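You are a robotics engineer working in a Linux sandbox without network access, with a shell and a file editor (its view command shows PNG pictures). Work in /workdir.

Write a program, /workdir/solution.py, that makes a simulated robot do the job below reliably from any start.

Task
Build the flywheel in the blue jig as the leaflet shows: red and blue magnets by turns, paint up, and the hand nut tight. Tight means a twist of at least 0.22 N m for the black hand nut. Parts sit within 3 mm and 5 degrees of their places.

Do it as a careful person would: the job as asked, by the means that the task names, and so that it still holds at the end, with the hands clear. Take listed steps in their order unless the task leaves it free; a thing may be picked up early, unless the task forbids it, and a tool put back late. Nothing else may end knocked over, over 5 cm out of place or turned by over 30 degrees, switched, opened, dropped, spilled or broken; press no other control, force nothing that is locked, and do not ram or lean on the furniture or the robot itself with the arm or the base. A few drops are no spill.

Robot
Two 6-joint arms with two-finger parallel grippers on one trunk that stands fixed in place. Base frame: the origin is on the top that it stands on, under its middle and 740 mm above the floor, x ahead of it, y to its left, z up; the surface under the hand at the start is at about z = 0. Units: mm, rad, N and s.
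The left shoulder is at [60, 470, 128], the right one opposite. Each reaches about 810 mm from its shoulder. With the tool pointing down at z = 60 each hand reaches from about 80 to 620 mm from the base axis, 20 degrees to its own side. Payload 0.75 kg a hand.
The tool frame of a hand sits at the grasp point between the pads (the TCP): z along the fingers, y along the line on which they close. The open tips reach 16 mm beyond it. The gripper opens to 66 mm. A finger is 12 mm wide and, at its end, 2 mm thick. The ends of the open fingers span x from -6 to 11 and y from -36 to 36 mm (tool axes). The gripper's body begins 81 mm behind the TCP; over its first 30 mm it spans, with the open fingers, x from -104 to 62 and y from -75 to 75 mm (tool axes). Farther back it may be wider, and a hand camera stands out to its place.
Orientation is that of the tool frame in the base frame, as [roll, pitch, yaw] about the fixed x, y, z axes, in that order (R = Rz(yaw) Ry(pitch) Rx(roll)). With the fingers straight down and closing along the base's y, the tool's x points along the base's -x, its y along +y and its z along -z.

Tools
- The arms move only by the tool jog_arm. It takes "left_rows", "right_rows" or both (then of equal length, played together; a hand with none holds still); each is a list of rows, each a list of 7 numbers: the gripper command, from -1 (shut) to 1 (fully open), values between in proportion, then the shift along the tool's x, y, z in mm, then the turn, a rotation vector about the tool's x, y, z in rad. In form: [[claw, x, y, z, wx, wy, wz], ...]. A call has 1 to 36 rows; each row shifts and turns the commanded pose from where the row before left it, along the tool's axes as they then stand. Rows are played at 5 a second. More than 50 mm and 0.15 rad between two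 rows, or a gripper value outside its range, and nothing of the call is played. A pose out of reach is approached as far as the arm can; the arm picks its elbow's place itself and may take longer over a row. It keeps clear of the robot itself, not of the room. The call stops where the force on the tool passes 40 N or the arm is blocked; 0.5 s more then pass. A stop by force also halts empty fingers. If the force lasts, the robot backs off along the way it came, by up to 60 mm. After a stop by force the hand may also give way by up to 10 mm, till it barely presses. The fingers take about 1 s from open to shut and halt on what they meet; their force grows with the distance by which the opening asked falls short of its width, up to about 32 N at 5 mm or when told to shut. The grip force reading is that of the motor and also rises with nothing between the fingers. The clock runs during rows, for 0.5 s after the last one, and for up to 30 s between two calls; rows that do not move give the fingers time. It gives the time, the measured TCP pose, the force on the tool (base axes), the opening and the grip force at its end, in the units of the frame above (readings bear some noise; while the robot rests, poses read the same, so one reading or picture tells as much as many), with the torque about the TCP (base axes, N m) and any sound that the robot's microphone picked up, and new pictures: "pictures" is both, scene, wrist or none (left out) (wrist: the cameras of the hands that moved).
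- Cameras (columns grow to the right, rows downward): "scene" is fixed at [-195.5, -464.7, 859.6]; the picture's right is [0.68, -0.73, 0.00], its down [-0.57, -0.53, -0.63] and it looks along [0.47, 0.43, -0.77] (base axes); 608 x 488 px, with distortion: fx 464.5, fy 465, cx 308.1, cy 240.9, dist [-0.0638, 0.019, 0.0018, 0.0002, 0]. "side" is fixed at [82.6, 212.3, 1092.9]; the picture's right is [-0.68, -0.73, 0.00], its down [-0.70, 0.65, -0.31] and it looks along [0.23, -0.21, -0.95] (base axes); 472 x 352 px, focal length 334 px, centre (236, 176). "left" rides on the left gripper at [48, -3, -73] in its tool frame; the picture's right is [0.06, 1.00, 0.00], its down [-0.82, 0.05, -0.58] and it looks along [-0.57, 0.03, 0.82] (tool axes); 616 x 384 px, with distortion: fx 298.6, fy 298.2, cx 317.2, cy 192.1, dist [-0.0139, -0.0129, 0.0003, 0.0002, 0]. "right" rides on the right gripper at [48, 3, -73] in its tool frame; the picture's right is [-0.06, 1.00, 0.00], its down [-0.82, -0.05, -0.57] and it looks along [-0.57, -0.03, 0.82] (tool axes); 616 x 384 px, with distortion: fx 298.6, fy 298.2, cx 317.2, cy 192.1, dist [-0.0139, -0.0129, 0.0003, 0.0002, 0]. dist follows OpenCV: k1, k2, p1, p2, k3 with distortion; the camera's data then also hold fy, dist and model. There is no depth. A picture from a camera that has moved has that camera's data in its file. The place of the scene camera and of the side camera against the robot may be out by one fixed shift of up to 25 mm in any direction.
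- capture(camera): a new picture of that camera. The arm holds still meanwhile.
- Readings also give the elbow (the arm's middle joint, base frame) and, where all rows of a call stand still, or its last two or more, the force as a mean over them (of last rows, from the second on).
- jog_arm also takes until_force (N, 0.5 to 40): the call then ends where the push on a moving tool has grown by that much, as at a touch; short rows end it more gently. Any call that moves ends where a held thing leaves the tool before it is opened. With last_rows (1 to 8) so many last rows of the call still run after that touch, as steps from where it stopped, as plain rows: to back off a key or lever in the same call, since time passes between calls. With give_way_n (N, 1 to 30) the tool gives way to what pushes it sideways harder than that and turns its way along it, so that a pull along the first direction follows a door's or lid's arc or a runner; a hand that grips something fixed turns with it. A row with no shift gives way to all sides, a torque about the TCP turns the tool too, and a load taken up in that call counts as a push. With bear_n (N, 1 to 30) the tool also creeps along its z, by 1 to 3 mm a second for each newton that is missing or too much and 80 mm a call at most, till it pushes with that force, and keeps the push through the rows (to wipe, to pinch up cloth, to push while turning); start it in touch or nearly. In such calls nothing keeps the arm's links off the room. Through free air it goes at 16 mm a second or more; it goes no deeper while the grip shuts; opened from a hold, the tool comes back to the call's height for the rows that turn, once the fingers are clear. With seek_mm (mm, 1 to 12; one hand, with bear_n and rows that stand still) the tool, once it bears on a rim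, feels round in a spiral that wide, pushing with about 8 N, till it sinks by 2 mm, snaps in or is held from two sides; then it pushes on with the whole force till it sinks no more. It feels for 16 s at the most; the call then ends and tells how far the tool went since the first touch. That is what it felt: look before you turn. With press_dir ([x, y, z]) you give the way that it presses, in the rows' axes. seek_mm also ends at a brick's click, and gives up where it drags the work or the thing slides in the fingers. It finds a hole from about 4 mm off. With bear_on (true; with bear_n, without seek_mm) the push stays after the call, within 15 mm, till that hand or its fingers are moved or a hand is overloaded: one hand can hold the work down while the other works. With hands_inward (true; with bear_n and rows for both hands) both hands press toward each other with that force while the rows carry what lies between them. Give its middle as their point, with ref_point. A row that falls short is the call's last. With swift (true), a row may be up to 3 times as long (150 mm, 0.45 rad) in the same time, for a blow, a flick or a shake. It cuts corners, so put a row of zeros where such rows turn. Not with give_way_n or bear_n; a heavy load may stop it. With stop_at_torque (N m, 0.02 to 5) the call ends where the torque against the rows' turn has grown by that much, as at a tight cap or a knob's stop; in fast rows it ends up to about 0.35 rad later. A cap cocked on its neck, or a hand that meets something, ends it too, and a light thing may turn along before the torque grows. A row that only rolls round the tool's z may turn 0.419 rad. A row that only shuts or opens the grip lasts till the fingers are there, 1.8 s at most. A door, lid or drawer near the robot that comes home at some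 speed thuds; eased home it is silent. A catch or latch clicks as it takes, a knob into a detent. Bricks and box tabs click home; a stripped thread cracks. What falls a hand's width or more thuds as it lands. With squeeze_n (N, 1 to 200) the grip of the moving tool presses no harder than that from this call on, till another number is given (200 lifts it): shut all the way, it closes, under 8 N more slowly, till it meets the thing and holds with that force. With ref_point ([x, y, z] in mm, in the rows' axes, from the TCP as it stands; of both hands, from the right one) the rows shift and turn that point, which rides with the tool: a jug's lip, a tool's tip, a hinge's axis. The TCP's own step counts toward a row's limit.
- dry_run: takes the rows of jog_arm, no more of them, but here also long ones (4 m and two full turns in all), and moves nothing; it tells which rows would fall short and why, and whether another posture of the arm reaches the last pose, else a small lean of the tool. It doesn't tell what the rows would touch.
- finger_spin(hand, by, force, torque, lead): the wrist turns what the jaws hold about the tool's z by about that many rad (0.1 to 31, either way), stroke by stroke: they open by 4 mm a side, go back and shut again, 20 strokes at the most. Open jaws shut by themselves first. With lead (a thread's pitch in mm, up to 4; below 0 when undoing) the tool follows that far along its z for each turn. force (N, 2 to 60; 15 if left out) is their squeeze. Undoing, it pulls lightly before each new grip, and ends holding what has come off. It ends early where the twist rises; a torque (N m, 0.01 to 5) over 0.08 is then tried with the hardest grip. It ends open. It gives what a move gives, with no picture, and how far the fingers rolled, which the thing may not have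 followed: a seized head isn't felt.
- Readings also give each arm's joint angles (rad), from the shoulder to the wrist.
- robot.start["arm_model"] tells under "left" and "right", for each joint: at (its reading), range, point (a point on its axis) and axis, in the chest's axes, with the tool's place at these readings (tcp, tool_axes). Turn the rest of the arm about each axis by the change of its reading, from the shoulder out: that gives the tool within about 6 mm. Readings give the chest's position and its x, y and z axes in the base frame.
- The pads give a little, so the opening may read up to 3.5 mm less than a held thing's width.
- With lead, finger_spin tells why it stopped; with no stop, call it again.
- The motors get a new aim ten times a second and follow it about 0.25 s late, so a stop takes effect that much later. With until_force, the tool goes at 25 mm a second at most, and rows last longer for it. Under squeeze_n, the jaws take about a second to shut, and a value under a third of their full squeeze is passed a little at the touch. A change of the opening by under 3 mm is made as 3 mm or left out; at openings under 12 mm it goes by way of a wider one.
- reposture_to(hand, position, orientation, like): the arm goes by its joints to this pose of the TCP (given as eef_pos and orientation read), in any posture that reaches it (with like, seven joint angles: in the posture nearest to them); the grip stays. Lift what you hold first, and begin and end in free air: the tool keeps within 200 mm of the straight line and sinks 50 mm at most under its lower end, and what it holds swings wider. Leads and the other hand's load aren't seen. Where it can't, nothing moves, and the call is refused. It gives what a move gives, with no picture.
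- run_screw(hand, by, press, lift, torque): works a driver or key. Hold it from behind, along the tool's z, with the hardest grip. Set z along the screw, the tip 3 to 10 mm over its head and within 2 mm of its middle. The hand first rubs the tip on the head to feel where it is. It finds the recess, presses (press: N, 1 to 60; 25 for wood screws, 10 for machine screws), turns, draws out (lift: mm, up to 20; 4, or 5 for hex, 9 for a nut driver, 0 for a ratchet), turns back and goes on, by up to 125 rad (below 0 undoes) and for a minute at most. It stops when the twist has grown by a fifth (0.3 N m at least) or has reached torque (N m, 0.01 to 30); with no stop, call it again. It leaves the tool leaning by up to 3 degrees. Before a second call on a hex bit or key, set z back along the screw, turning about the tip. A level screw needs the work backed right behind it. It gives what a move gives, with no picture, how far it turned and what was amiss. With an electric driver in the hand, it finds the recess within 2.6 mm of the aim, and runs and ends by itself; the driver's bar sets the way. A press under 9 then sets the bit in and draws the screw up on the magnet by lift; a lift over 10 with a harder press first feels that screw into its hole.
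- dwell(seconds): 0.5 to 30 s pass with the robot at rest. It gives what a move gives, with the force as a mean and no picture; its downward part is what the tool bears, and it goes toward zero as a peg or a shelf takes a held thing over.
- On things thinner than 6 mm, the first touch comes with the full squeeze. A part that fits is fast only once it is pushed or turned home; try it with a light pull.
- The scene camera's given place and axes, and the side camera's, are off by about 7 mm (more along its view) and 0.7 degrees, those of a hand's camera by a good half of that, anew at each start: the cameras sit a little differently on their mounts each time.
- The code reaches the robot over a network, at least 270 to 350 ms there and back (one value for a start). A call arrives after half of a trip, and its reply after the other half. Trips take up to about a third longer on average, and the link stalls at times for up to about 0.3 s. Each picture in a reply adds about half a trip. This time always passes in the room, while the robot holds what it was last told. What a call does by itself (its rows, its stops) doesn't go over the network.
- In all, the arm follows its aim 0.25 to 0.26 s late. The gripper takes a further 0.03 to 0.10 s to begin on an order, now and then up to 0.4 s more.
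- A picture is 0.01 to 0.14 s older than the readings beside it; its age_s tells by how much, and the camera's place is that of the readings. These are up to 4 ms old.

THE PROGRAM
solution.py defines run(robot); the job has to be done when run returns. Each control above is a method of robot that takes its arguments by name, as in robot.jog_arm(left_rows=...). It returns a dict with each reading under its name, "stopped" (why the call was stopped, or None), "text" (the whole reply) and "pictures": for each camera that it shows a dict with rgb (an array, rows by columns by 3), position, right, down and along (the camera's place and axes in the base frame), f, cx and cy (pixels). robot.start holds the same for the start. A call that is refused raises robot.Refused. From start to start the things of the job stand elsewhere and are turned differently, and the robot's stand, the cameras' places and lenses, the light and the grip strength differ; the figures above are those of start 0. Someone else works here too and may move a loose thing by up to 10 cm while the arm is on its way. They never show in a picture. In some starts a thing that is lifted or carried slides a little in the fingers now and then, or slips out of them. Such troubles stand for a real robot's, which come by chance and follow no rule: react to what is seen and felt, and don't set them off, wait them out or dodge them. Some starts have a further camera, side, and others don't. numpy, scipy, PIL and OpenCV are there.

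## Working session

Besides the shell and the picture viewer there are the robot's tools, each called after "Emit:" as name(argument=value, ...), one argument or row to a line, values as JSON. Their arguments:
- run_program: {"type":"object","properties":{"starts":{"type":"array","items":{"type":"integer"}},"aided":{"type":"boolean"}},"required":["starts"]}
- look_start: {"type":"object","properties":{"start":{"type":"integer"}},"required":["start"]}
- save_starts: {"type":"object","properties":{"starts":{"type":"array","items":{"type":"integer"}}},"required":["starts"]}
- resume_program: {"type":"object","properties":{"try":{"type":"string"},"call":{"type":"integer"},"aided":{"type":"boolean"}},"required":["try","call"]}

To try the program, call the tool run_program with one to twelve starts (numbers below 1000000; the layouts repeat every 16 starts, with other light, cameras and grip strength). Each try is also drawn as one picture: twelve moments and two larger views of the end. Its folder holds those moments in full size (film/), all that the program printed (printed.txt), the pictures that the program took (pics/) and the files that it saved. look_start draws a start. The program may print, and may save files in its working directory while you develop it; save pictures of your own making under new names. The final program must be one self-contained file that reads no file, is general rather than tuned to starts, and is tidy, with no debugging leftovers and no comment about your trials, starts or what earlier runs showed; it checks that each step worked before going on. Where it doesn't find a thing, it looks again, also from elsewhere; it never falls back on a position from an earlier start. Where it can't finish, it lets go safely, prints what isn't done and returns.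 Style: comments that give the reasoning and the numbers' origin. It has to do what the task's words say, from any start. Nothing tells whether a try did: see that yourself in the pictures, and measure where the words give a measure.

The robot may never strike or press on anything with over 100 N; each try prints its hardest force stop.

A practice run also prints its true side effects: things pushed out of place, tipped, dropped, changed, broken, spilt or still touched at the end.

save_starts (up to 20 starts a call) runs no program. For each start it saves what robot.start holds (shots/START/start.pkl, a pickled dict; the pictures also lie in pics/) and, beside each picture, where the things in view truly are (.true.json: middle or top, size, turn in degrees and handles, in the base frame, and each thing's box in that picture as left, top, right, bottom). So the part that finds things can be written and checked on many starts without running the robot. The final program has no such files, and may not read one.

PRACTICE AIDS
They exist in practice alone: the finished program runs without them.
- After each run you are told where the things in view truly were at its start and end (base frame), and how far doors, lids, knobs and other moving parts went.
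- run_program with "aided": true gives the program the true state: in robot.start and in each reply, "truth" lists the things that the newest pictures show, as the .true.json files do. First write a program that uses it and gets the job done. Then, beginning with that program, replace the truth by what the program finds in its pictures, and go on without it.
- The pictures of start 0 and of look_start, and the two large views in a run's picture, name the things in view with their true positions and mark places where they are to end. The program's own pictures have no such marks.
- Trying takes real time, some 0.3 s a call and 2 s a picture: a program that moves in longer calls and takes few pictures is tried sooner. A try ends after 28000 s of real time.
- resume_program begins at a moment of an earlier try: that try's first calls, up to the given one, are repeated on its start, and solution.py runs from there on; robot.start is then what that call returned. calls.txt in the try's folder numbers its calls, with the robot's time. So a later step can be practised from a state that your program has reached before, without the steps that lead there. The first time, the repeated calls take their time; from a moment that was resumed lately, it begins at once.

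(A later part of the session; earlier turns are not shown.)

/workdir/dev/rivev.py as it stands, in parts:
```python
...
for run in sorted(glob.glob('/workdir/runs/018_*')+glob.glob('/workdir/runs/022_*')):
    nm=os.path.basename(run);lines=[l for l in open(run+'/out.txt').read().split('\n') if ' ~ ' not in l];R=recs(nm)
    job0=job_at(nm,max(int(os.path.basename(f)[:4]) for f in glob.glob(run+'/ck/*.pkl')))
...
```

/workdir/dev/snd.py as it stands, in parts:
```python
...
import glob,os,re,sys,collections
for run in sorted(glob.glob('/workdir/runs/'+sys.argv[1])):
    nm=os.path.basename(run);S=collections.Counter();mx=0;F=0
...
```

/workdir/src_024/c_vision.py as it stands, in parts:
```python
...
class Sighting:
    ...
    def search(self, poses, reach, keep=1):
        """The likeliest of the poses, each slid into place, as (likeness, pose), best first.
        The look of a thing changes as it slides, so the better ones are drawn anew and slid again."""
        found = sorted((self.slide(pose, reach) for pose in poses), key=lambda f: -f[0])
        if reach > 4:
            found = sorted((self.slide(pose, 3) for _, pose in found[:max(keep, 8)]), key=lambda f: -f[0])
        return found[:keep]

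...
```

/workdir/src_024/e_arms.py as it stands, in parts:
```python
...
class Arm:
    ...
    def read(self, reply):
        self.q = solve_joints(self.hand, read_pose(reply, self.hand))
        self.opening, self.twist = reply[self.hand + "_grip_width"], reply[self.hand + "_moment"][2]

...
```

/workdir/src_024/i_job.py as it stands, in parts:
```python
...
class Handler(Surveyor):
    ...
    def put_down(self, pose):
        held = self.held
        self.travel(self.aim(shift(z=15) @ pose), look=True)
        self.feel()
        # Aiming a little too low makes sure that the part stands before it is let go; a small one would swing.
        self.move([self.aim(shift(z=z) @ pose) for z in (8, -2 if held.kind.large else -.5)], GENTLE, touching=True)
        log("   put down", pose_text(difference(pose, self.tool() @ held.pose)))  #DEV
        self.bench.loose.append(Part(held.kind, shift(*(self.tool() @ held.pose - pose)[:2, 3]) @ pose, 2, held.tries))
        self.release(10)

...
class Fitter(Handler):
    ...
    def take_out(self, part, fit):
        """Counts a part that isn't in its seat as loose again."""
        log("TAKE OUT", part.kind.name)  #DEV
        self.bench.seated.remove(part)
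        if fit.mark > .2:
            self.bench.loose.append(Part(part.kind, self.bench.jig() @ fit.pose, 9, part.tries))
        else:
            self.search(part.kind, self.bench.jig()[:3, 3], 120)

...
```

Emit:
run_program(
  starts=[146,162,151,144,145,147,148,149,152,153,157,158],
  aided=true,
)

```text
start 146: the program ran to its end; ended at 1448 s after 448 calls; force stops 0; side effects: none; picture: runs/024_start146/film.png
truly, at the start (base frame, mm): flywheel cup middle [218.0, -15.0, 17.0], turned 82.0 degrees; flywheel hub middle [473.0, -144.0, 12.0], turned 160.0 degrees; steel rivet middle [521.0, -563.0, 11.0], turned 140.0 degrees; steel rivet middle [233.0, -337.0, 7.0], turned -152.0 degrees; steel rivet middle [403.0, -587.0, 11.0], turned 157.0 degrees; steel rivet middle [177.0, -362.0, 11.0], turned 71.0 degrees; steel rivet middle [205.0, -242.0, 11.0], turned 20.0 degrees; magnet cage middle [250.0, 187.0, 13.0], turned 39.0 degrees; red magnet middle [169.0, -301.0, 12.0], turned -18.0 degrees; blue magnet middle [200.0, -474.0, 12.0], turned -135.0 degrees; red magnet middle [309.0, -352.0, 17.0], turned 0.0 degrees; blue magnet middle [233.0, -378.0, 16.0], turned -88.0 degrees; red magnet middle [357.0, -310.0, 12.0], turned -31.0 degrees; blue magnet middle [351.0, -408.0, 17.0], turned 0.0 degrees; red magnet middle [393.0, -352.0, 17.0], turned 0.0 degrees; blue magnet middle [416.0, -462.0, 12.0], turned -70.0 degrees
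truly, at the end (base frame, mm): flywheel cup middle [320.0, -190.0, 47.0], turned 90.0 degrees; flywheel hub middle [320.0, -190.0, 46.0], turned -90.0 degrees; steel rivet middle [297.0, -177.0, 33.0], turned -77.0 degrees; steel rivet middle [344.0, -176.0, 33.0], turned 13.0 degrees; magnet cage middle [320.0, -189.0, 47.0], turned 45.0 degrees; red magnet middle [321.0, -142.0, 48.0], turned 89.0 degrees; blue magnet middle [287.0, -223.0, 48.0], turned -137.0 degrees; red magnet middle [274.0, -189.0, 48.0], turned -180.0 degrees; blue magnet middle [354.0, -157.0, 48.0], turned 45.0 degrees; red magnet middle [321.0, -237.0, 48.0], turned -89.0 degrees; blue magnet middle [288.0, -156.0, 48.0], turned 135.0 degrees; red magnet middle [368.0, -189.0, 48.0], turned 1.0 degrees; blue magnet middle [353.0, -223.0, 48.0], turned -47.0 degrees; magnet liner middle [320.0, -189.0, 54.0], turned -87.0 degrees; clamp bar middle [320.0, -190.0, 67.0], turned -92.0 degrees; black hand nut middle [320.0, -190.0, 84.0], turned -54.0 degrees
The flywheel is built and the nut is tight.
t 1447.5 cpu 146 MB 258

start 162: the program ran to its end; ended at 1294 s after 419 calls; force stops 1, the hardest at 40 N; side effects: none; picture: runs/024_start162/film.png
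truly, at the start (base frame, mm): flywheel cup middle [218.0, -15.0, 17.0], turned 82.0 degrees; flywheel hub middle [473.0, -144.0, 12.0], turned 160.0 degrees; steel rivet middle [520.0, -563.0, 11.0], turned 140.0 degrees; steel rivet middle [233.0, -338.0, 7.0], turned -152.0 degrees; steel rivet middle [403.0, -587.0, 11.0], turned 157.0 degrees; steel rivet middle [177.0, -362.0, 11.0], turned 71.0 degrees; steel rivet middle [149.0, -628.0, 11.0], turned -55.0 degrees; steel rivet middle [205.0, -242.0, 11.0], turned 20.0 degrees; magnet cage middle [250.0, 187.0, 13.0], turned 39.0 degrees; red magnet middle [169.0, -301.0, 12.0], turned -18.0 degrees; blue magnet middle [200.0, -474.0, 12.0], turned -135.0 degrees; red magnet middle [309.0, -352.0, 17.0], turned 0.0 degrees; blue magnet middle [233.0, -378.0, 16.0], turned -88.0 degrees; red magnet middle [357.0, -310.0, 12.0], turned -31.0 degrees; blue magnet middle [351.0, -408.0, 17.0], turned 0.0 degrees; red magnet middle [393.0, -352.0, 17.0], turned 0.0 degrees
truly, at the end (base frame, mm): flywheel cup middle [320.0, -190.0, 47.0], turned 90.0 degrees; flywheel hub middle [320.0, -190.0, 46.0], turned -90.0 degrees; magnet cage middle [321.0, -189.0, 47.0], turned 0.0 degrees; red magnet middle [322.0, -143.0, 48.0], turned 89.0 degrees; red magnet middle [274.0, -189.0, 48.0], turned -179.0 degrees; blue magnet middle [286.0, -222.0, 48.0], turned -138.0 degrees; red magnet middle [368.0, -190.0, 48.0], turned -2.0 degrees; blue magnet middle [354.0, -223.0, 48.0], turned -46.0 degrees; magnet liner middle [321.0, -189.0, 54.0], turned 154.0 degrees; clamp bar middle [320.0, -190.0, 67.0], turned -92.0 degrees; black hand nut middle [320.0, -190.0, 84.0], turned -48.0 degrees; terminal plate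 middle [355.0, 540.0, 17.0], turned -75.0 degrees; red hand nut middle [450.0, 565.0, 11.0], turned -90.0 degrees; leaflet middle [638.0, -191.0, 133.0], turned -89.0 degrees
The flywheel is built and the nut is tight.
t 1293.5 cpu 121 MB 258

start 151: the program ran to its end; ended at 1526 s after 489 calls; force stops 0; side effects: none; picture: runs/024_start151/film.png
truly, at the start (base frame, mm): flywheel cup middle [156.0, 230.0, 17.0], turned 47.0 degrees; flywheel hub middle [116.0, 64.0, 12.0], turned 13.0 degrees; steel rivet middle [43.0, -126.0, 11.0], turned -43.0 degrees; steel rivet middle [414.0, -232.0, 11.0], turned 41.0 degrees; steel rivet middle [475.0, -294.0, 11.0], turned 97.0 degrees; steel rivet middle [296.0, -212.0, 11.0], turned 23.0 degrees; steel rivet middle [125.0, -126.0, 11.0], turned -16.0 degrees; steel rivet middle [406.0, -85.0, 11.0], turned 122.0 degrees; magnet cage middle [415.0, 154.0, 13.0], turned 4.0 degrees; red magnet middle [130.0, -69.0, 12.0], turned 106.0 degrees; blue magnet middle [206.0, -205.0, 4.0], turned -83.0 degrees; red magnet middle [270.0, -51.0, 12.0], turned 73.0 degrees; blue magnet middle [259.0, -158.0, 17.0], turned 0.0 degrees; red magnet middle [322.0, -38.0, 12.0], turned 13.0 degrees; blue magnet middle [301.0, -158.0, 17.0], turned 0.0 degrees; red magnet middle [367.0, -102.0, 17.0], turned -30.0 degrees
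truly, at the end (base frame, mm): flywheel cup middle [270.0, 60.0, 47.0], turned 90.0 degrees; flywheel hub middle [270.0, 60.0, 46.0], turned -89.0 degrees; steel rivet middle [247.0, 46.0, 33.0], turned 24.0 degrees; steel rivet middle [293.0, 74.0, 33.0], turned 14.0 degrees; steel rivet middle [269.0, 87.0, 33.0], turned -4.0 degrees; steel rivet middle [246.0, 74.0, 33.0], turned -145.0 degrees; magnet cage middle [270.0, 60.0, 47.0], turned -45.0 degrees; red magnet middle [223.0, 60.0, 48.0], turned 178.0 degrees; blue magnet middle [303.0, 93.0, 48.0], turned 45.0 degrees; red magnet middle [317.0, 59.0, 48.0], turned 0.0 degrees; blue magnet middle [236.0, 27.0, 48.0], turned -136.0 degrees; red magnet middle [270.0, 13.0, 48.0], turned -91.0 degrees; blue magnet middle [303.0, 27.0, 48.0], turned -44.0 degrees; red magnet middle [270.0, 107.0, 48.0], turned 89.0 degrees; blue magnet middle [236.0, 94.0, 48.0], turned 135.0 degrees; magnet liner middle [269.0, 60.0, 54.0], turned 30.0 degrees
The flywheel is built and the nut is tight.
t 1525.6 cpu 140 MB 256

start 144: the program ran to its end; ended at 1012 s after 271 calls; force stops 0; side effects: none; picture: runs/024_start144/film.png
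truly, at the start (base frame, mm): flywheel cup middle [128.0, 111.0, 17.0], turned -151.0 degrees; flywheel hub middle [367.0, 200.0, 12.0], turned -51.0 degrees; steel rivet middle [104.0, -267.0, 11.0], turned 154.0 degrees; steel rivet middle [246.0, -328.0, 11.0], turned 41.0 degrees; steel rivet middle [503.0, -369.0, 11.0], turned -135.0 degrees; steel rivet middle [498.0, -237.0, 11.0], turned 97.0 degrees; steel rivet middle [386.0, -385.0, 11.0], turned -64.0 degrees; steel rivet middle [217.0, -385.0, 11.0], turned 83.0 degrees; magnet cage middle [338.0, 350.0, 13.0], turned -63.0 degrees; red magnet middle [122.0, -22.0, 12.0], turned 180.0 degrees; blue magnet middle [181.0, -236.0, 12.0], turned -100.0 degrees; red magnet middle [309.0, -152.0, 17.0], turned 0.0 degrees; blue magnet middle [302.0, -251.0, 12.0], turned -17.0 degrees; red magnet middle [224.0, -99.0, 12.0], turned 100.0 degrees; blue magnet middle [351.0, -208.0, 17.0], turned 0.0 degrees; red magnet middle [393.0, -152.0, 17.0], turned 0.0 degrees
truly, at the end (base frame, mm): flywheel cup middle [320.0, 10.0, 47.0], turned -90.0 degrees; flywheel hub middle [320.0, 10.0, 46.0], turned -90.0 degrees; steel rivet middle [320.0, 37.0, 33.0], turned 159.0 degrees; steel rivet middle [246.0, -328.0, 11.0], turned 41.0 degrees; steel rivet middle [358.0, -10.0, 38.0], turned 105.0 degrees; steel rivet middle [498.0, -237.0, 11.0], turned 97.0 degrees; steel rivet middle [320.0, -17.0, 33.0], turned -25.0 degrees; steel rivet middle [217.0, -385.0, 11.0], turned 83.0 degrees; magnet cage middle [349.0, 57.0, 62.0], turned -70.0 degrees; red magnet middle [122.0, -22.0, 12.0], turned 180.0 degrees; blue magnet middle [181.0, -236.0, 12.0], turned -100.0 degrees; red magnet middle [309.0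, -152.0, 17.0], turned 0.0 degrees; blue magnet middle [302.0, -251.0, 12.0], turned -17.0 degrees; red magnet middle [224.0, -99.0, 12.0], turned 100.0 degrees; blue magnet middle [351.0, -208.0, 17.0], turned 0.0 degrees; red magnet middle [393.0, -152.0, 17.0], turned 0.0 degrees
Not done, because no cage was found. Not in place: 4 x rivet, 1 x cage, 4 x red magnet, 4 x blue magnet, 1 x liner, 1 x bar, 1 x nut.
t 1011.5 cpu 121 MB 264

start 145: the program ran to its end; ended at 1913 s after 537 calls; force stops 0; side effects: none; picture: runs/024_start145/film.png
truly, at the start (base frame, mm): flywheel cup middle [177.0, 27.0, 17.0], turned -49.0 degrees; flywheel hub middle [336.0, 14.0, 12.0], turned -165.0 degrees; steel rivet middle [396.0, -467.0, 11.0], turned 133.0 degrees; steel rivet middle [352.0, -245.0, 11.0], turned 82.0 degrees; steel rivet middle [385.0, -165.0, 11.0], turned 77.0 degrees; steel rivet middle [440.0, -77.0, 11.0], turned -107.0 degrees; steel rivet middle [438.0, -431.0, 11.0], turned -40.0 degrees; magnet cage middle [289.0, 203.0, 13.0], turned 74.0 degrees; red magnet middle [68.0, -140.0, 12.0], turned -67.0 degrees; blue magnet middle [169.0, -359.0, 4.0], turned -39.0 degrees; red magnet middle [139.0, -153.0, 12.0], turned -137.0 degrees; blue magnet middle [259.0, -358.0, 17.0], turned 0.0 degrees; red magnet middle [301.0, -302.0, 17.0], turned 0.0 degrees; blue magnet middle [301.0, -358.0, 17.0], turned 0.0 degrees; red magnet middle [370.0, -307.0, 17.0], turned -178.0 degrees; blue magnet middle [343.0, -358.0, 17.0], turned 0.0 degrees
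truly, at the end (base frame, mm): flywheel cup middle [270.0, -140.0, 47.0], turned -91.0 degrees; flywheel hub middle [270.0, -140.0, 46.0], turned -91.0 degrees; steel rivet middle [396.0, -467.0, 11.0], turned 133.0 degrees; steel rivet middle [352.0, -245.0, 11.0], turned 82.0 degrees; steel rivet middle [385.0, -165.0, 11.0], turned 77.0 degrees; steel rivet middle [440.0, -77.0, 11.0], turned -107.0 degrees; magnet cage middle [270.0, -140.0, 47.0], turned 0.0 degrees; red magnet middle [68.0, -140.0, 12.0], turned -67.0 degrees; blue magnet middle [168.0, -359.0, 4.0], turned -129.0 degrees; red magnet middle [139.0, -153.0, 12.0], turned -137.0 degrees; red magnet middle [329.0, -232.0, 10.0], turned 75.0 degrees; blue magnet middle [301.0, -358.0, 17.0], turned 0.0 degrees; blue magnet middle [343.0, -358.0, 17.0], turned 0.0 degrees; magnet liner middle [270.0, -140.0, 54.0], turned 145.0 degrees; clamp bar middle [165.0, -363.0, 14.0], turned -59.0 degrees; black hand nut middle [456.0, -525.0, 11.0], turned 137.0 degrees
Not done, because dev: time. Not in place: 4 x rivet, 3 x red magnet, 3 x blue magnet, 1 x bar, 1 x nut.
t 1912.8 cpu 179 MB 256

start 147: the program ran to its end; ended at 1465 s after 467 calls; force stops 0; side effects: none; picture: runs/024_start147/film.png
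truly, at the start (base frame, mm): flywheel cup middle [230.0, 255.0, 17.0], turned -1.0 degrees; flywheel hub middle [374.0, 116.0, 12.0], turned -39.0 degrees; steel rivet middle [189.0, -101.0, 11.0], turned 153.0 degrees; steel rivet middle [85.0, -278.0, 11.0], turned 173.0 degrees; steel rivet middle [571.0, -220.0, 11.0], turned -42.0 degrees; steel rivet middle [320.0, -384.0, 11.0], turned 49.0 degrees; steel rivet middle [71.0, -228.0, 11.0], turned -101.0 degrees; steel rivet middle [121.0, -355.0, 11.0], turned -66.0 degrees; magnet cage middle [440.0, 392.0, 13.0], turned -21.0 degrees; red magnet middle [142.0, -85.0, 12.0], turned 125.0 degrees; blue magnet middle [123.0, -183.0, 4.0], turned 119.0 degrees; red magnet middle [209.0, -152.0, 17.0], turned 0.0 degrees; blue magnet middle [209.0, -208.0, 17.0], turned 0.0 degrees; red magnet middle [251.0, -152.0, 17.0], turned 0.0 degrees; blue magnet middle [251.0, -208.0, 17.0], turned 0.0 degrees; red magnet middle [310.0, -115.0, 12.0], turned 128.0 degrees
truly, at the end (base frame, mm): flywheel cup middle [220.0, 9.0, 47.0], turned -90.0 degrees; flywheel hub middle [220.0, 9.0, 46.0], turned -90.0 degrees; steel rivet middle [209.0, -75.0, 4.0], turned -90.0 degrees; steel rivet middle [85.0, -278.0, 11.0], turned 173.0 degrees; steel rivet middle [571.0, -220.0, 11.0], turned -42.0 degrees; steel rivet middle [320.0, -384.0, 11.0], turned 49.0 degrees; steel rivet middle [220.0, 37.0, 33.0], turned 159.0 degrees; steel rivet middle [220.0, -18.0, 33.0], turned 141.0 degrees; magnet cage middle [220.0, 9.0, 47.0], turned -45.0 degrees; red magnet middle [142.0, -85.0, 12.0], turned 125.0 degrees; blue magnet middle [123.0, -183.0, 4.0], turned 119.0 degrees; red magnet middle [209.0, -152.0, 17.0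], turned 0.0 degrees; blue magnet middle [254.0, 43.0, 48.0], turned 46.0 degrees; red magnet middle [251.0, -152.0, 17.0], turned 0.0 degrees; blue magnet middle [251.0, -208.0, 17.0], turned 0.0 degrees; red magnet middle [266.0, 9.0, 48.0], turned 0.0 degrees
The flywheel is built and the nut is tight.
t 1465.1 cpu 155 MB 247

start 148: the program ran to its end; ended at 1936 s after 565 calls; force stops 0; side effects: none; picture: runs/024_start148/film.png
truly, at the start (base frame, mm): flywheel cup middle [191.0, 214.0, 17.0], turned 150.0 degrees; flywheel hub middle [359.0, 158.0, 12.0], turned -4.0 degrees; steel rivet middle [176.0, 53.0, 11.0], turned -89.0 degrees; steel rivet middle [285.0, -389.0, 11.0], turned -160.0 degrees; steel rivet middle [268.0, -144.0, 16.0], turned -160.0 degrees; steel rivet middle [474.0, -293.0, 11.0], turned 154.0 degrees; steel rivet middle [574.0, -378.0, 11.0], turned -27.0 degrees; steel rivet middle [542.0, -342.0, 11.0], turned -112.0 degrees; magnet cage middle [232.0, 428.0, 13.0], turned -38.0 degrees; red magnet middle [166.0, -139.0, 12.0], turned 169.0 degrees; blue magnet middle [240.0, -267.0, 12.0], turned 29.0 degrees; red magnet middle [203.0, -68.0, 12.0], turned 168.0 degrees; blue magnet middle [309.0, -208.0, 17.0], turned 0.0 degrees; red magnet middle [351.0, -152.0, 17.0], turned 0.0 degrees; blue magnet middle [351.0, -208.0, 17.0], turned 0.0 degrees; red magnet middle [415.0, -147.0, 17.0], turned -148.0 degrees
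truly, at the end (base frame, mm): 
Not done, because dev: time. Not in place: 4 x rivet, 3 x red magnet, 3 x blue magnet, 1 x nut.
t 1935.3 cpu 180 MB 264

start 149: the program ran to its end; ended at 1305 s after 423 calls; force stops 0; side effects: none; picture: runs/024_start149/film.png
truly, at the start (base frame, mm): flywheel cup middle [234.0, 205.0, 17.0], turned -48.0 degrees; flywheel hub middle [408.0, 57.0, 12.0], turned -25.0 degrees; steel rivet middle [426.0, -349.0, 11.0], turned -137.0 degrees; steel rivet middle [24.0, -96.0, 11.0], turned -9.0 degrees; steel rivet middle [304.0, -394.0, 11.0], turned 81.0 degrees; steel rivet middle [416.0, -302.0, 11.0], turned -177.0 degrees; steel rivet middle [384.0, -163.0, 4.0], turned -83.0 degrees; steel rivet middle [495.0, -327.0, 11.0], turned 149.0 degrees; magnet cage middle [274.0, 417.0, 13.0], turned -24.0 degrees; red magnet middle [137.0, -54.0, 12.0], turned -152.0 degrees; blue magnet middle [134.0, -257.0, 12.0], turned 121.0 degrees; red magnet middle [251.0, -91.0, 12.0], turned -44.0 degrees; blue magnet middle [259.0, -208.0, 17.0], turned 0.0 degrees; red magnet middle [334.0, -99.0, 12.0], turned -170.0 degrees; blue magnet middle [229.0, -256.0, 12.0], turned 161.0 degrees; red magnet middle [343.0, -152.0, 17.0], turned 0.0 degrees
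truly, at the end (base frame, mm): flywheel cup middle [270.0, 10.0, 47.0], turned -90.0 degrees; flywheel hub middle [270.0, 10.0, 46.0], turned -89.0 degrees; steel rivet middle [270.0, -17.0, 33.0], turned -105.0 degrees; steel rivet middle [24.0, -96.0, 11.0], turned -9.0 degrees; steel rivet middle [304.0, -394.0, 11.0], turned 81.0 degrees; steel rivet middle [270.0, 37.0, 33.0], turned -115.0 degrees; steel rivet middle [384.0, -163.0, 4.0], turned -83.0 degrees; magnet cage middle [270.0, 10.0, 47.0], turned -90.0 degrees; red magnet middle [137.0, -54.0, 12.0], turned -152.0 degrees; blue magnet middle [134.0, -257.0, 12.0], turned 121.0 degrees; red magnet middle [317.0, 10.0, 48.0], turned -2.0 degrees; blue magnet middle [259.0, -208.0, 17.0], turned 0.0 degrees; red magnet middle [334.0, -99.0, 12.0], turned -170.0 degrees; blue magnet middle [229.0, -256.0, 12.0], turned 161.0 degrees; red magnet middle [343.0, -152.0, 17.0], turned 0.0 degrees; blue magnet middle [304.0, 43.0, 48.0], turned 45.0 degrees
The flywheel is built and the nut is tight.
t 1305.2 cpu 152 MB 244

start 152: the program ran to its end; ended at 1640 s after 488 calls; force stops 0; side effects: none; picture: runs/024_start152/film.png
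truly, at the start (base frame, mm): flywheel cup middle [212.0, 193.0, 17.0], turned -153.0 degrees; flywheel hub middle [470.0, 55.0, 12.0], turned 139.0 degrees; steel rivet middle [527.0, -276.0, 11.0], turned -163.0 degrees; steel rivet middle [146.0, -282.0, 11.0], turned -100.0 degrees; steel rivet middle [146.0, -318.0, 11.0], turned -114.0 degrees; steel rivet middle [352.0, -451.0, 11.0], turned 164.0 degrees; steel rivet middle [241.0, -304.0, 11.0], turned 19.0 degrees; steel rivet middle [386.0, -394.0, 11.0], turned -45.0 degrees; magnet cage middle [266.0, 343.0, 13.0], turned -178.0 degrees; red magnet middle [199.0, -67.0, 12.0], turned -179.0 degrees; blue magnet middle [232.0, -236.0, 12.0], turned 31.0 degrees; red magnet middle [235.0, -103.0, 12.0], turned -126.0 degrees; blue magnet middle [309.0, -208.0, 17.0], turned 0.0 degrees; red magnet middle [362.0, -103.0, 12.0], turned 34.0 degrees; blue magnet middle [351.0, -208.0, 17.0], turned 0.0 degrees; red magnet middle [393.0, -152.0, 17.0], turned 0.0 degrees
truly, at the end (base frame, mm): flywheel cup middle [320.0, 10.0, 47.0], turned -90.0 degrees; flywheel hub middle [319.0, 10.0, 46.0], turned -90.0 degrees; steel rivet middle [306.0, 39.0, 43.0], turned 133.0 degrees; steel rivet middle [146.0, -282.0, 11.0], turned -100.0 degrees; steel rivet middle [146.0, -318.0, 11.0], turned -114.0 degrees; steel rivet middle [291.0, 1.0, 42.0], turned -82.0 degrees; steel rivet middle [241.0, -304.0, 11.0], turned 19.0 degrees; steel rivet middle [386.0, -394.0, 11.0], turned -45.0 degrees; magnet cage middle [321.0, 9.0, 47.0], turned -180.0 degrees; red magnet middle [199.0, -67.0, 12.0], turned -179.0 degrees; blue magnet middle [232.0, -236.0, 12.0], turned 31.0 degrees; red magnet middle [291.0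, -192.0, 16.0], turned -19.0 degrees; blue magnet middle [354.0, 43.0, 48.0], turned 46.0 degrees; red magnet middle [362.0, -103.0, 12.0], turned 34.0 degrees; blue magnet middle [351.0, -208.0, 17.0], turned 0.0 degrees; red magnet middle [368.0, 9.0, 48.0], turned 0.0 degrees
Not done, because the liner couldn't be set in. Not in place: 4 x rivet, 3 x red magnet, 3 x blue magnet, 1 x liner, 1 x bar, 1 x nut.
t 1640.1 cpu 213 MB 258

start 153: the program ran to its end; ended at 1159 s after 312 calls; force stops 0; side effects: none; picture: runs/024_start153/film.png
truly, at the start (base frame, mm): flywheel cup middle [381.0, 333.0, 17.0], turned 155.0 degrees; flywheel hub middle [307.0, 125.0, 12.0], turned -70.0 degrees; steel rivet middle [192.0, -300.0, 11.0], turned 119.0 degrees; steel rivet middle [189.0, -365.0, 11.0], turned 173.0 degrees; steel rivet middle [517.0, -354.0, 11.0], turned -96.0 degrees; steel rivet middle [606.0, -349.0, 11.0], turned 5.0 degrees; steel rivet middle [283.0, -223.0, 11.0], turned -28.0 degrees; steel rivet middle [221.0, -351.0, 11.0], turned 164.0 degrees; magnet cage middle [93.0, 180.0, 13.0], turned -117.0 degrees; red magnet middle [291.0, -190.0, 12.0], turned 5.0 degrees; blue magnet middle [100.0, -294.0, 12.0], turned -125.0 degrees; red magnet middle [309.0, -252.0, 17.0], turned 0.0 degrees; blue magnet middle [309.0, -308.0, 17.0], turned 0.0 degrees; red magnet middle [351.0, -252.0, 17.0], turned 0.0 degrees; blue magnet middle [351.0, -308.0, 17.0], turned 0.0 degrees; red magnet middle [393.0, -252.0, 17.0], turned 0.0 degrees
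truly, at the end (base frame, mm): flywheel cup middle [320.0, -90.0, 47.0], turned 90.0 degrees; flywheel hub middle [320.0, -90.0, 46.0], turned -90.0 degrees; steel rivet middle [263.0, -175.0, 11.0], turned -87.0 degrees; steel rivet middle [517.0, -354.0, 11.0], turned -96.0 degrees; steel rivet middle [606.0, -349.0, 11.0], turned 5.0 degrees; steel rivet middle [221.0, -351.0, 11.0], turned 164.0 degrees; magnet cage middle [309.0, -65.0, 77.0], turned -174.0 degrees; red magnet middle [291.0, -190.0, 12.0], turned 5.0 degrees; blue magnet middle [100.0, -294.0, 12.0], turned -125.0 degrees; red magnet middle [309.0, -252.0, 17.0], turned 0.0 degrees; blue magnet middle [309.0, -308.0, 17.0], turned 0.0 degrees; red magnet middle [351.0, -252.0, 17.0], turned 0.0 degrees; blue magnet middle [351.0, -308.0, 17.0], turned 0.0 degrees; red magnet middle [393.0, -252.0, 17.0], turned 0.0 degrees; blue magnet middle [441.0, -315.0, 12.0], turned 68.0 degrees; magnet liner middle [445.0, 121.0, 8.0], turned -15.0 degrees
Not done, because no cage was found. Not in place: 4 x rivet, 1 x cage, 4 x red magnet, 4 x blue magnet, 1 x liner, 1 x bar, 1 x nut.
t 1159.0 cpu 124 MB 248

start 157: the program ran to its end; ended at 1185 s after 298 calls; force stops 0; side effects: none; picture: runs/024_start157/film.png
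truly, at the start (base frame, mm): flywheel cup middle [406.0, 137.0, 17.0], turned -84.0 degrees; flywheel hub middle [197.0, 31.0, 12.0], turned -80.0 degrees; steel rivet middle [481.0, -172.0, 11.0], turned -82.0 degrees; steel rivet middle [416.0, -444.0, 11.0], turned 30.0 degrees; steel rivet middle [464.0, -466.0, 11.0], turned -13.0 degrees; steel rivet middle [448.0, -358.0, 11.0], turned 14.0 degrees; steel rivet middle [118.0, -281.0, 11.0], turned -43.0 degrees; steel rivet middle [184.0, -252.0, 11.0], turned 179.0 degrees; magnet cage middle [262.0, 229.0, 13.0], turned 69.0 degrees; red magnet middle [353.0, -136.0, 12.0], turned 71.0 degrees; blue magnet middle [220.0, -267.0, 5.0], turned -21.0 degrees; red magnet middle [309.0, -202.0, 17.0], turned 0.0 degrees; blue magnet middle [309.0, -258.0, 17.0], turned 0.0 degrees; red magnet middle [351.0, -202.0, 17.0], turned 0.0 degrees; blue magnet middle [351.0, -258.0, 17.0], turned 0.0 degrees; red magnet middle [429.0, -150.0, 12.0], turned 71.0 degrees
truly, at the end (base frame, mm): flywheel cup middle [320.0, -40.0, 47.0], turned -90.0 degrees; flywheel hub middle [320.0, -40.0, 46.0], turned -89.0 degrees; steel rivet middle [481.0, -172.0, 11.0], turned -82.0 degrees; steel rivet middle [320.0, -67.0, 33.0], turned -57.0 degrees; steel rivet middle [464.0, -466.0, 11.0], turned -13.0 degrees; steel rivet middle [403.0, -115.0, 4.0], turned 170.0 degrees; magnet cage middle [320.0, -21.0, 77.0], turned 131.0 degrees; red magnet middle [353.0, -136.0, 12.0], turned 71.0 degrees; blue magnet middle [220.0, -267.0, 5.0], turned -21.0 degrees; red magnet middle [309.0, -202.0, 17.0], turned 0.0 degrees; blue magnet middle [309.0, -258.0, 17.0], turned 0.0 degrees; red magnet middle [351.0, -202.0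, 17.0], turned 0.0 degrees; blue magnet middle [351.0, -258.0, 17.0], turned 0.0 degrees; red magnet middle [429.0, -150.0, 12.0], turned 71.0 degrees; blue magnet middle [507.0, -216.0, 12.0], turned 24.0 degrees; magnet liner middle [558.0, 285.0, 8.0], turned -72.0 degrees
Not done, because no cage was found. Not in place: 4 x rivet, 1 x cage, 4 x red magnet, 4 x blue magnet, 1 x liner, 1 x bar, 1 x nut.
t 1184.7 cpu 140 MB 256

start 158: the program ran to its end; ended at 1452 s after 439 calls; force stops 0; side effects: none; picture: runs/024_start158/film.png
truly, at the start (base frame, mm): flywheel cup middle [166.0, -101.0, 17.0], turned 172.0 degrees; flywheel hub middle [323.0, 131.0, 12.0], turned 166.0 degrees; steel rivet middle [387.0, -298.0, 4.0], turned -9.0 degrees; steel rivet middle [141.0, -218.0, 11.0], turned -59.0 degrees; steel rivet middle [251.0, -239.0, 16.0], turned 34.0 degrees; steel rivet middle [231.0, -416.0, 11.0], turned 55.0 degrees; steel rivet middle [391.0, -150.0, 11.0], turned 40.0 degrees; steel rivet middle [466.0, -24.0, 11.0], turned 74.0 degrees; magnet cage middle [161.0, 127.0, 13.0], turned -94.0 degrees; red magnet middle [267.0, -202.0, 17.0], turned 0.0 degrees; blue magnet middle [186.0, -367.0, 12.0], turned 153.0 degrees; red magnet middle [309.0, -202.0, 17.0], turned 0.0 degrees; blue magnet middle [309.0, -258.0, 17.0], turned 0.0 degrees; red magnet middle [351.0, -202.0, 17.0], turned 0.0 degrees; blue magnet middle [340.0, -312.0, 12.0], turned -125.0 degrees; red magnet middle [463.0, -245.0, 12.0], turned -114.0 degrees
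truly, at the end (base frame, mm): flywheel cup middle [320.0, -40.0, 47.0], turned 90.0 degrees; flywheel hub middle [320.0, -40.0, 46.0], turned -89.0 degrees; steel rivet middle [387.0, -298.0, 4.0], turned -9.0 degrees; steel rivet middle [320.0, -13.0, 33.0], turned -2.0 degrees; steel rivet middle [251.0, -239.0, 16.0], turned 34.0 degrees; steel rivet middle [231.0, -416.0, 11.0], turned 55.0 degrees; steel rivet middle [391.0, -150.0, 11.0], turned 40.0 degrees; steel rivet middle [320.0, -67.0, 33.0], turned 104.0 degrees; magnet cage middle [320.0, -40.0, 47.0], turned -136.0 degrees; red magnet middle [267.0, -202.0, 17.0], turned 0.0 degrees; blue magnet middle [186.0, -367.0, 12.0], turned 153.0 degrees; red magnet middle [309.0, -202.0, 17.0], turned 0.0 degrees; blue magnet middle [309.0, -258.0, 17.0], turned 0.0 degrees; red magnet middle [351.0, -202.0, 17.0], turned 0.0 degrees; blue magnet middle [340.0, -312.0, 12.0], turned -125.0 degrees; red magnet middle [169.0, -35.0, 12.0], turned -139.0 degrees
Not done, because the red magnet couldn't be set in. Not in place: 4 x rivet, 4 x red magnet, 4 x blue magnet, 1 x liner, 1 x bar, 1 x nut.
t 1451.8 cpu 207 MB 243
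```

```bash
cd /workdir && cat > dev/drops.py <<'E'
"""drops.py RUNGLOB: each drop, where the part came to lie, and what followed"""
import glob,re,sys,os
for f in sorted(glob.glob('/workdir/runs/'+sys.argv[1]+'/out.txt')):
    L=open(f).read().split('\n');print('==',f.split('/')[-2])
    for i,l in enumerate(L):
        if ' DROP ' in l:
            kind=re.search(r'DROP (.*) row',l).group(1);t0=int(l.split()[1]);tr=[];ev=[];end=''
            for m in L[i+1:]:
                if ' DROP ' in m: end='redrop';break
                if 'truth' in m and kind.split()[-1] in m and len(tr)<1: tr.append(re.sub(r'\.0|yaw \S+ ','',m[m.index('['):]))
                if 'SEARCH' in m: ev.append('S'+m.split()[-1])
                if 'TROUBLE' in m and 'dev:' not in m: ev.append('T('+m.split('TROUBLE ')[1][4:30]+')')
                if 'TAKE OUT' in m: ev.append('OUT')
                if 'put down' in m: ev.append('pd')
                if re.search(r'PART ',m) and kind not in m or 'END' in m: end='next' if 'END' not in m else 'END';break
            print(l.split()[0],kind,re.sub(r'\.\d| h-?\d+','',l[l.index('('):]),'->',*tr,' '.join(ev[:9]),end,int(m.split()[1])-t0 if m else '')
E
python3 dev/drops.py '024_*'; grep -B8 "force on the tool" runs/024_start162/out.txt | grep -v move | cut -c1-200 | head -20
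```

```text
== 024_start144
39 cup (150 88 109 t1) -> [120, 105, 17] tilt 0 S120 next 43
64 hub (337 44 103 t0) -> [295, 184, 40] tilt 0 S120 next 90
98 rivet (318 22 103 t0) -> [104, -267, 11] tilt 1 S120 T(rivet can't be reached) next 120
142 cage (322 9 103 t0) -> S120 S600 S600 S600 END 501
== 024_start145
39 cup (272 -138 109 t1) -> [272, -135, 53] tilt 7 S120 next 103
104 rivet (427 -380 79 t1) -> [432, -391, 4] tilt 80 S120 pd next 89
160 red magnet (320 -149 79 t0) -> [328, -231, 10] tilt 49 S120 next 115
199 blue magnet (310 -182 80 t0) -> [319, -259, 31] tilt 90 S120 pd pd next 182
267 liner (296 -112 102 t0) -> S120 T(fingers didn't close on th) T(fingers didn't close on th) T(fingers didn't close on th) S120 redrop 148
311 liner (272 -141 81 t0) -> [269, -141, 54] tilt 0 S120 S600 next 274
390 bar (200 -344 91 t0) -> [197, -366, 43] tilt 23 S120 redrop 46
406 bar (196 -364 85 t21) -> S120 T(bar can't be reached) T(bar can't be reached) T(bar can't be reached) S120 S600 S600 T(bar can't be reached) T(bar can't be reached) END 493
== 024_start146
== 024_start147
38 cup (236 93 107 t1) -> [238, 147, 17] tilt 0 S120 next 41
78 rivet (104 -123 101 t1) -> [93, -159, 4] tilt 80 S120 redrop 73
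96 rivet (55 -92 25 t80) -> [24, -180, 4] tilt 80 S120 pd next 163
152 cage (394 364 103 t0) -> [431, 375, 38] tilt 1 S120 next 48
181 red magnet (267 1 80 t0) -> [322, 31, 4] tilt 90 S120 pd pd next 194
242 blue magnet (245 -8 80 t0) -> [245, -107, 4] tilt 90 S120 redrop 92
264 blue magnet (162 -100 53 t90) -> [189, -102, 4] tilt 90 S120 pd pd next 155
318 liner (272 70 104 t3) -> S120 next 59
347 bar (311 -163 93 t0) -> S120 next 48
== 024_start148
41 cup (241 132 108 t2) -> [212, 170, 39] tilt 6 S120 redrop 53
58 cup (320 16 110 t1) -> [249, 126, 25] tilt 9 S120 next 98
129 rivet (386 -85 79 t0) -> [442, -97, 32] tilt 80 S120 pd pd next 141
185 cage (353 200 105 t0) -> [353, 245, 13] tilt 0 S120 next 61
231 blue magnet (372 -52 83 t1) -> [381, -98, 4] tilt 90 S120 next 119
271 liner (538 273 105 t2) -> S120 T(arm stopped: stopped in ro) S120 next 102
335 nut (374 -213 47 t3) -> S120 OUT S120 S600 S600 S600 pd OUT S120 END 848
== 024_start149
41 cup (328 187 110 t2) -> [326, 192, 41] tilt 3 S120 next 38
64 hub (276 7 103 t0) -> [271, 9, 74] tilt 0 S120 S120 next 148
127 rivet (294 -27 80 t0) -> [339, 0, 18] tilt 80 S120 T(rivet can't be reached) next 90
176 red magnet (271 -65 81 t0) -> [263, -89, 32] tilt 90 S120 pd pd next 160
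232 blue magnet (375 -94 98 t8) -> [271, 10, 47] tilt 0 S120 pd pd next 138
285 liner (340 75 102 t0) -> S120 next 50
312 bar (442 -137 103 t0) -> S120 next 40
336 nut (356 -259 71 t0) -> S120 END 204
== 024_start151
== 024_start152
39 cup (322 8 110 t1) -> [320, 6, 79] tilt 7 S120 next 115
114 rivet (478 -177 78 t0) -> [502, -240, 4] tilt 80 S120 redrop 44
127 rivet (365 -231 74 t68) -> [383, -242, 4] tilt 80 S120 pd next 109
169 cage (325 151 103 t0) -> [312, 216, 13] tilt 0 S120 next 50
197 red magnet (339 -22 80 t1) -> [291, -192, 16] tilt 90 S120 T(red magnet can't be reache) redrop 91
221 red magnet (370 12 80 t0) -> [428, -158, 7] tilt 93 S120 pd pd next 189
280 blue magnet (352 36 102 t0) -> [309, -209, 17] tilt 1 S120 T(blue magnet can't be reach) next 91
313 liner (433 386 101 t1) -> S120 T(liner can't be reached) T(fingers didn't close on th) T(fingers didn't close on th) S120 T(se is out of reach) OUT OUT OUT END 518
== 024_start153
37 cup (386 287 58 t5) -> [381, 336, 17] tilt 0 S120 pd next 108
83 hub (322 54 109 t1) -> [316, 83, 12] tilt 0 S120 next 71
129 rivet (289 -171 83 t1) -> [187, -367, 39] tilt 1 S120 S120 next 176
181 cage (324 -92 92 t0) -> [309, -65, 77] tilt 0 S120 S600 S600 S600 END 497
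== 024_start157
52 hub (212 25 104 t0) -> [203, 29, 12] tilt 0 S120 next 66
81 rivet (354 -55 102 t0) -> [403, -115, 4] tilt 80 S120 redrop 114
107 rivet (121 -281 100 t1) -> [185, -365, 4] tilt 80 S120 T(rivet can't be reached) next 163
161 cage (320 -41 96 t0) -> S120 S600 S600 S600 END 543
== 024_start158
50 cup (210 -34 108 t1) -> [179, -39, 17] tilt 0 S120 next 89
85 hub (328 -22 103 t2) -> [326, 2, 106] tilt 0 S120 next 79
118 rivet (308 -29 102 t0) -> [225, -89, 4] tilt 80 S120 pd S120 S120 S120 S120 S120 S120 S120 next 610
282 cage (260 48 102 t0) -> [212, 83, 13] tilt 0 S120 next 83
316 red magnet (376 -51 80 t0) -> [430, -80, 4] tilt 90 S120 pd T(e is no clear way) T(e is no clear way) T(e is no clear way) T(e is no clear way) T(e is no clear way) T(e is no clear way) T(e is no clear way) END 247
== 024_start162
110 422    depth 9.1 [0.7 -0.5 9.0|-0.5 0.6 0.3]
111 424 ~       truth steel rivet [344.0, -176.0, 43.0] yaw 169.0 tilt 0
112 425 ~       truth steel rivet [344.0, -176.0, 33.0] yaw 161.0 tilt 0
114 431    jig 0.56 0.71 [0.7 -1.0 -0.5|-0.3 -0.4 -0.0]
114 431    check seated 0.36 = 0.67 0.54, 1.00 [-0.1 0.6 0.1|-0.0 -0.0 0.5] proud 0.44 = 0.69 0.63 [-1.5 0.4 2.8|-2.8 -2.9 0.5]
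115 434 trouble: the arm stopped: stopped in row 12 (right hand): the force on the tool passed its limit at 40 N (the readings are from after the stop); the commanded pose is now the measured one
115 434 TROUBLE the arm stopped: stopped in row 12 (right hand): the force on the tool passed its limit at 40 N (the readings are from after the stop); the commanded pose is now the measured one
```

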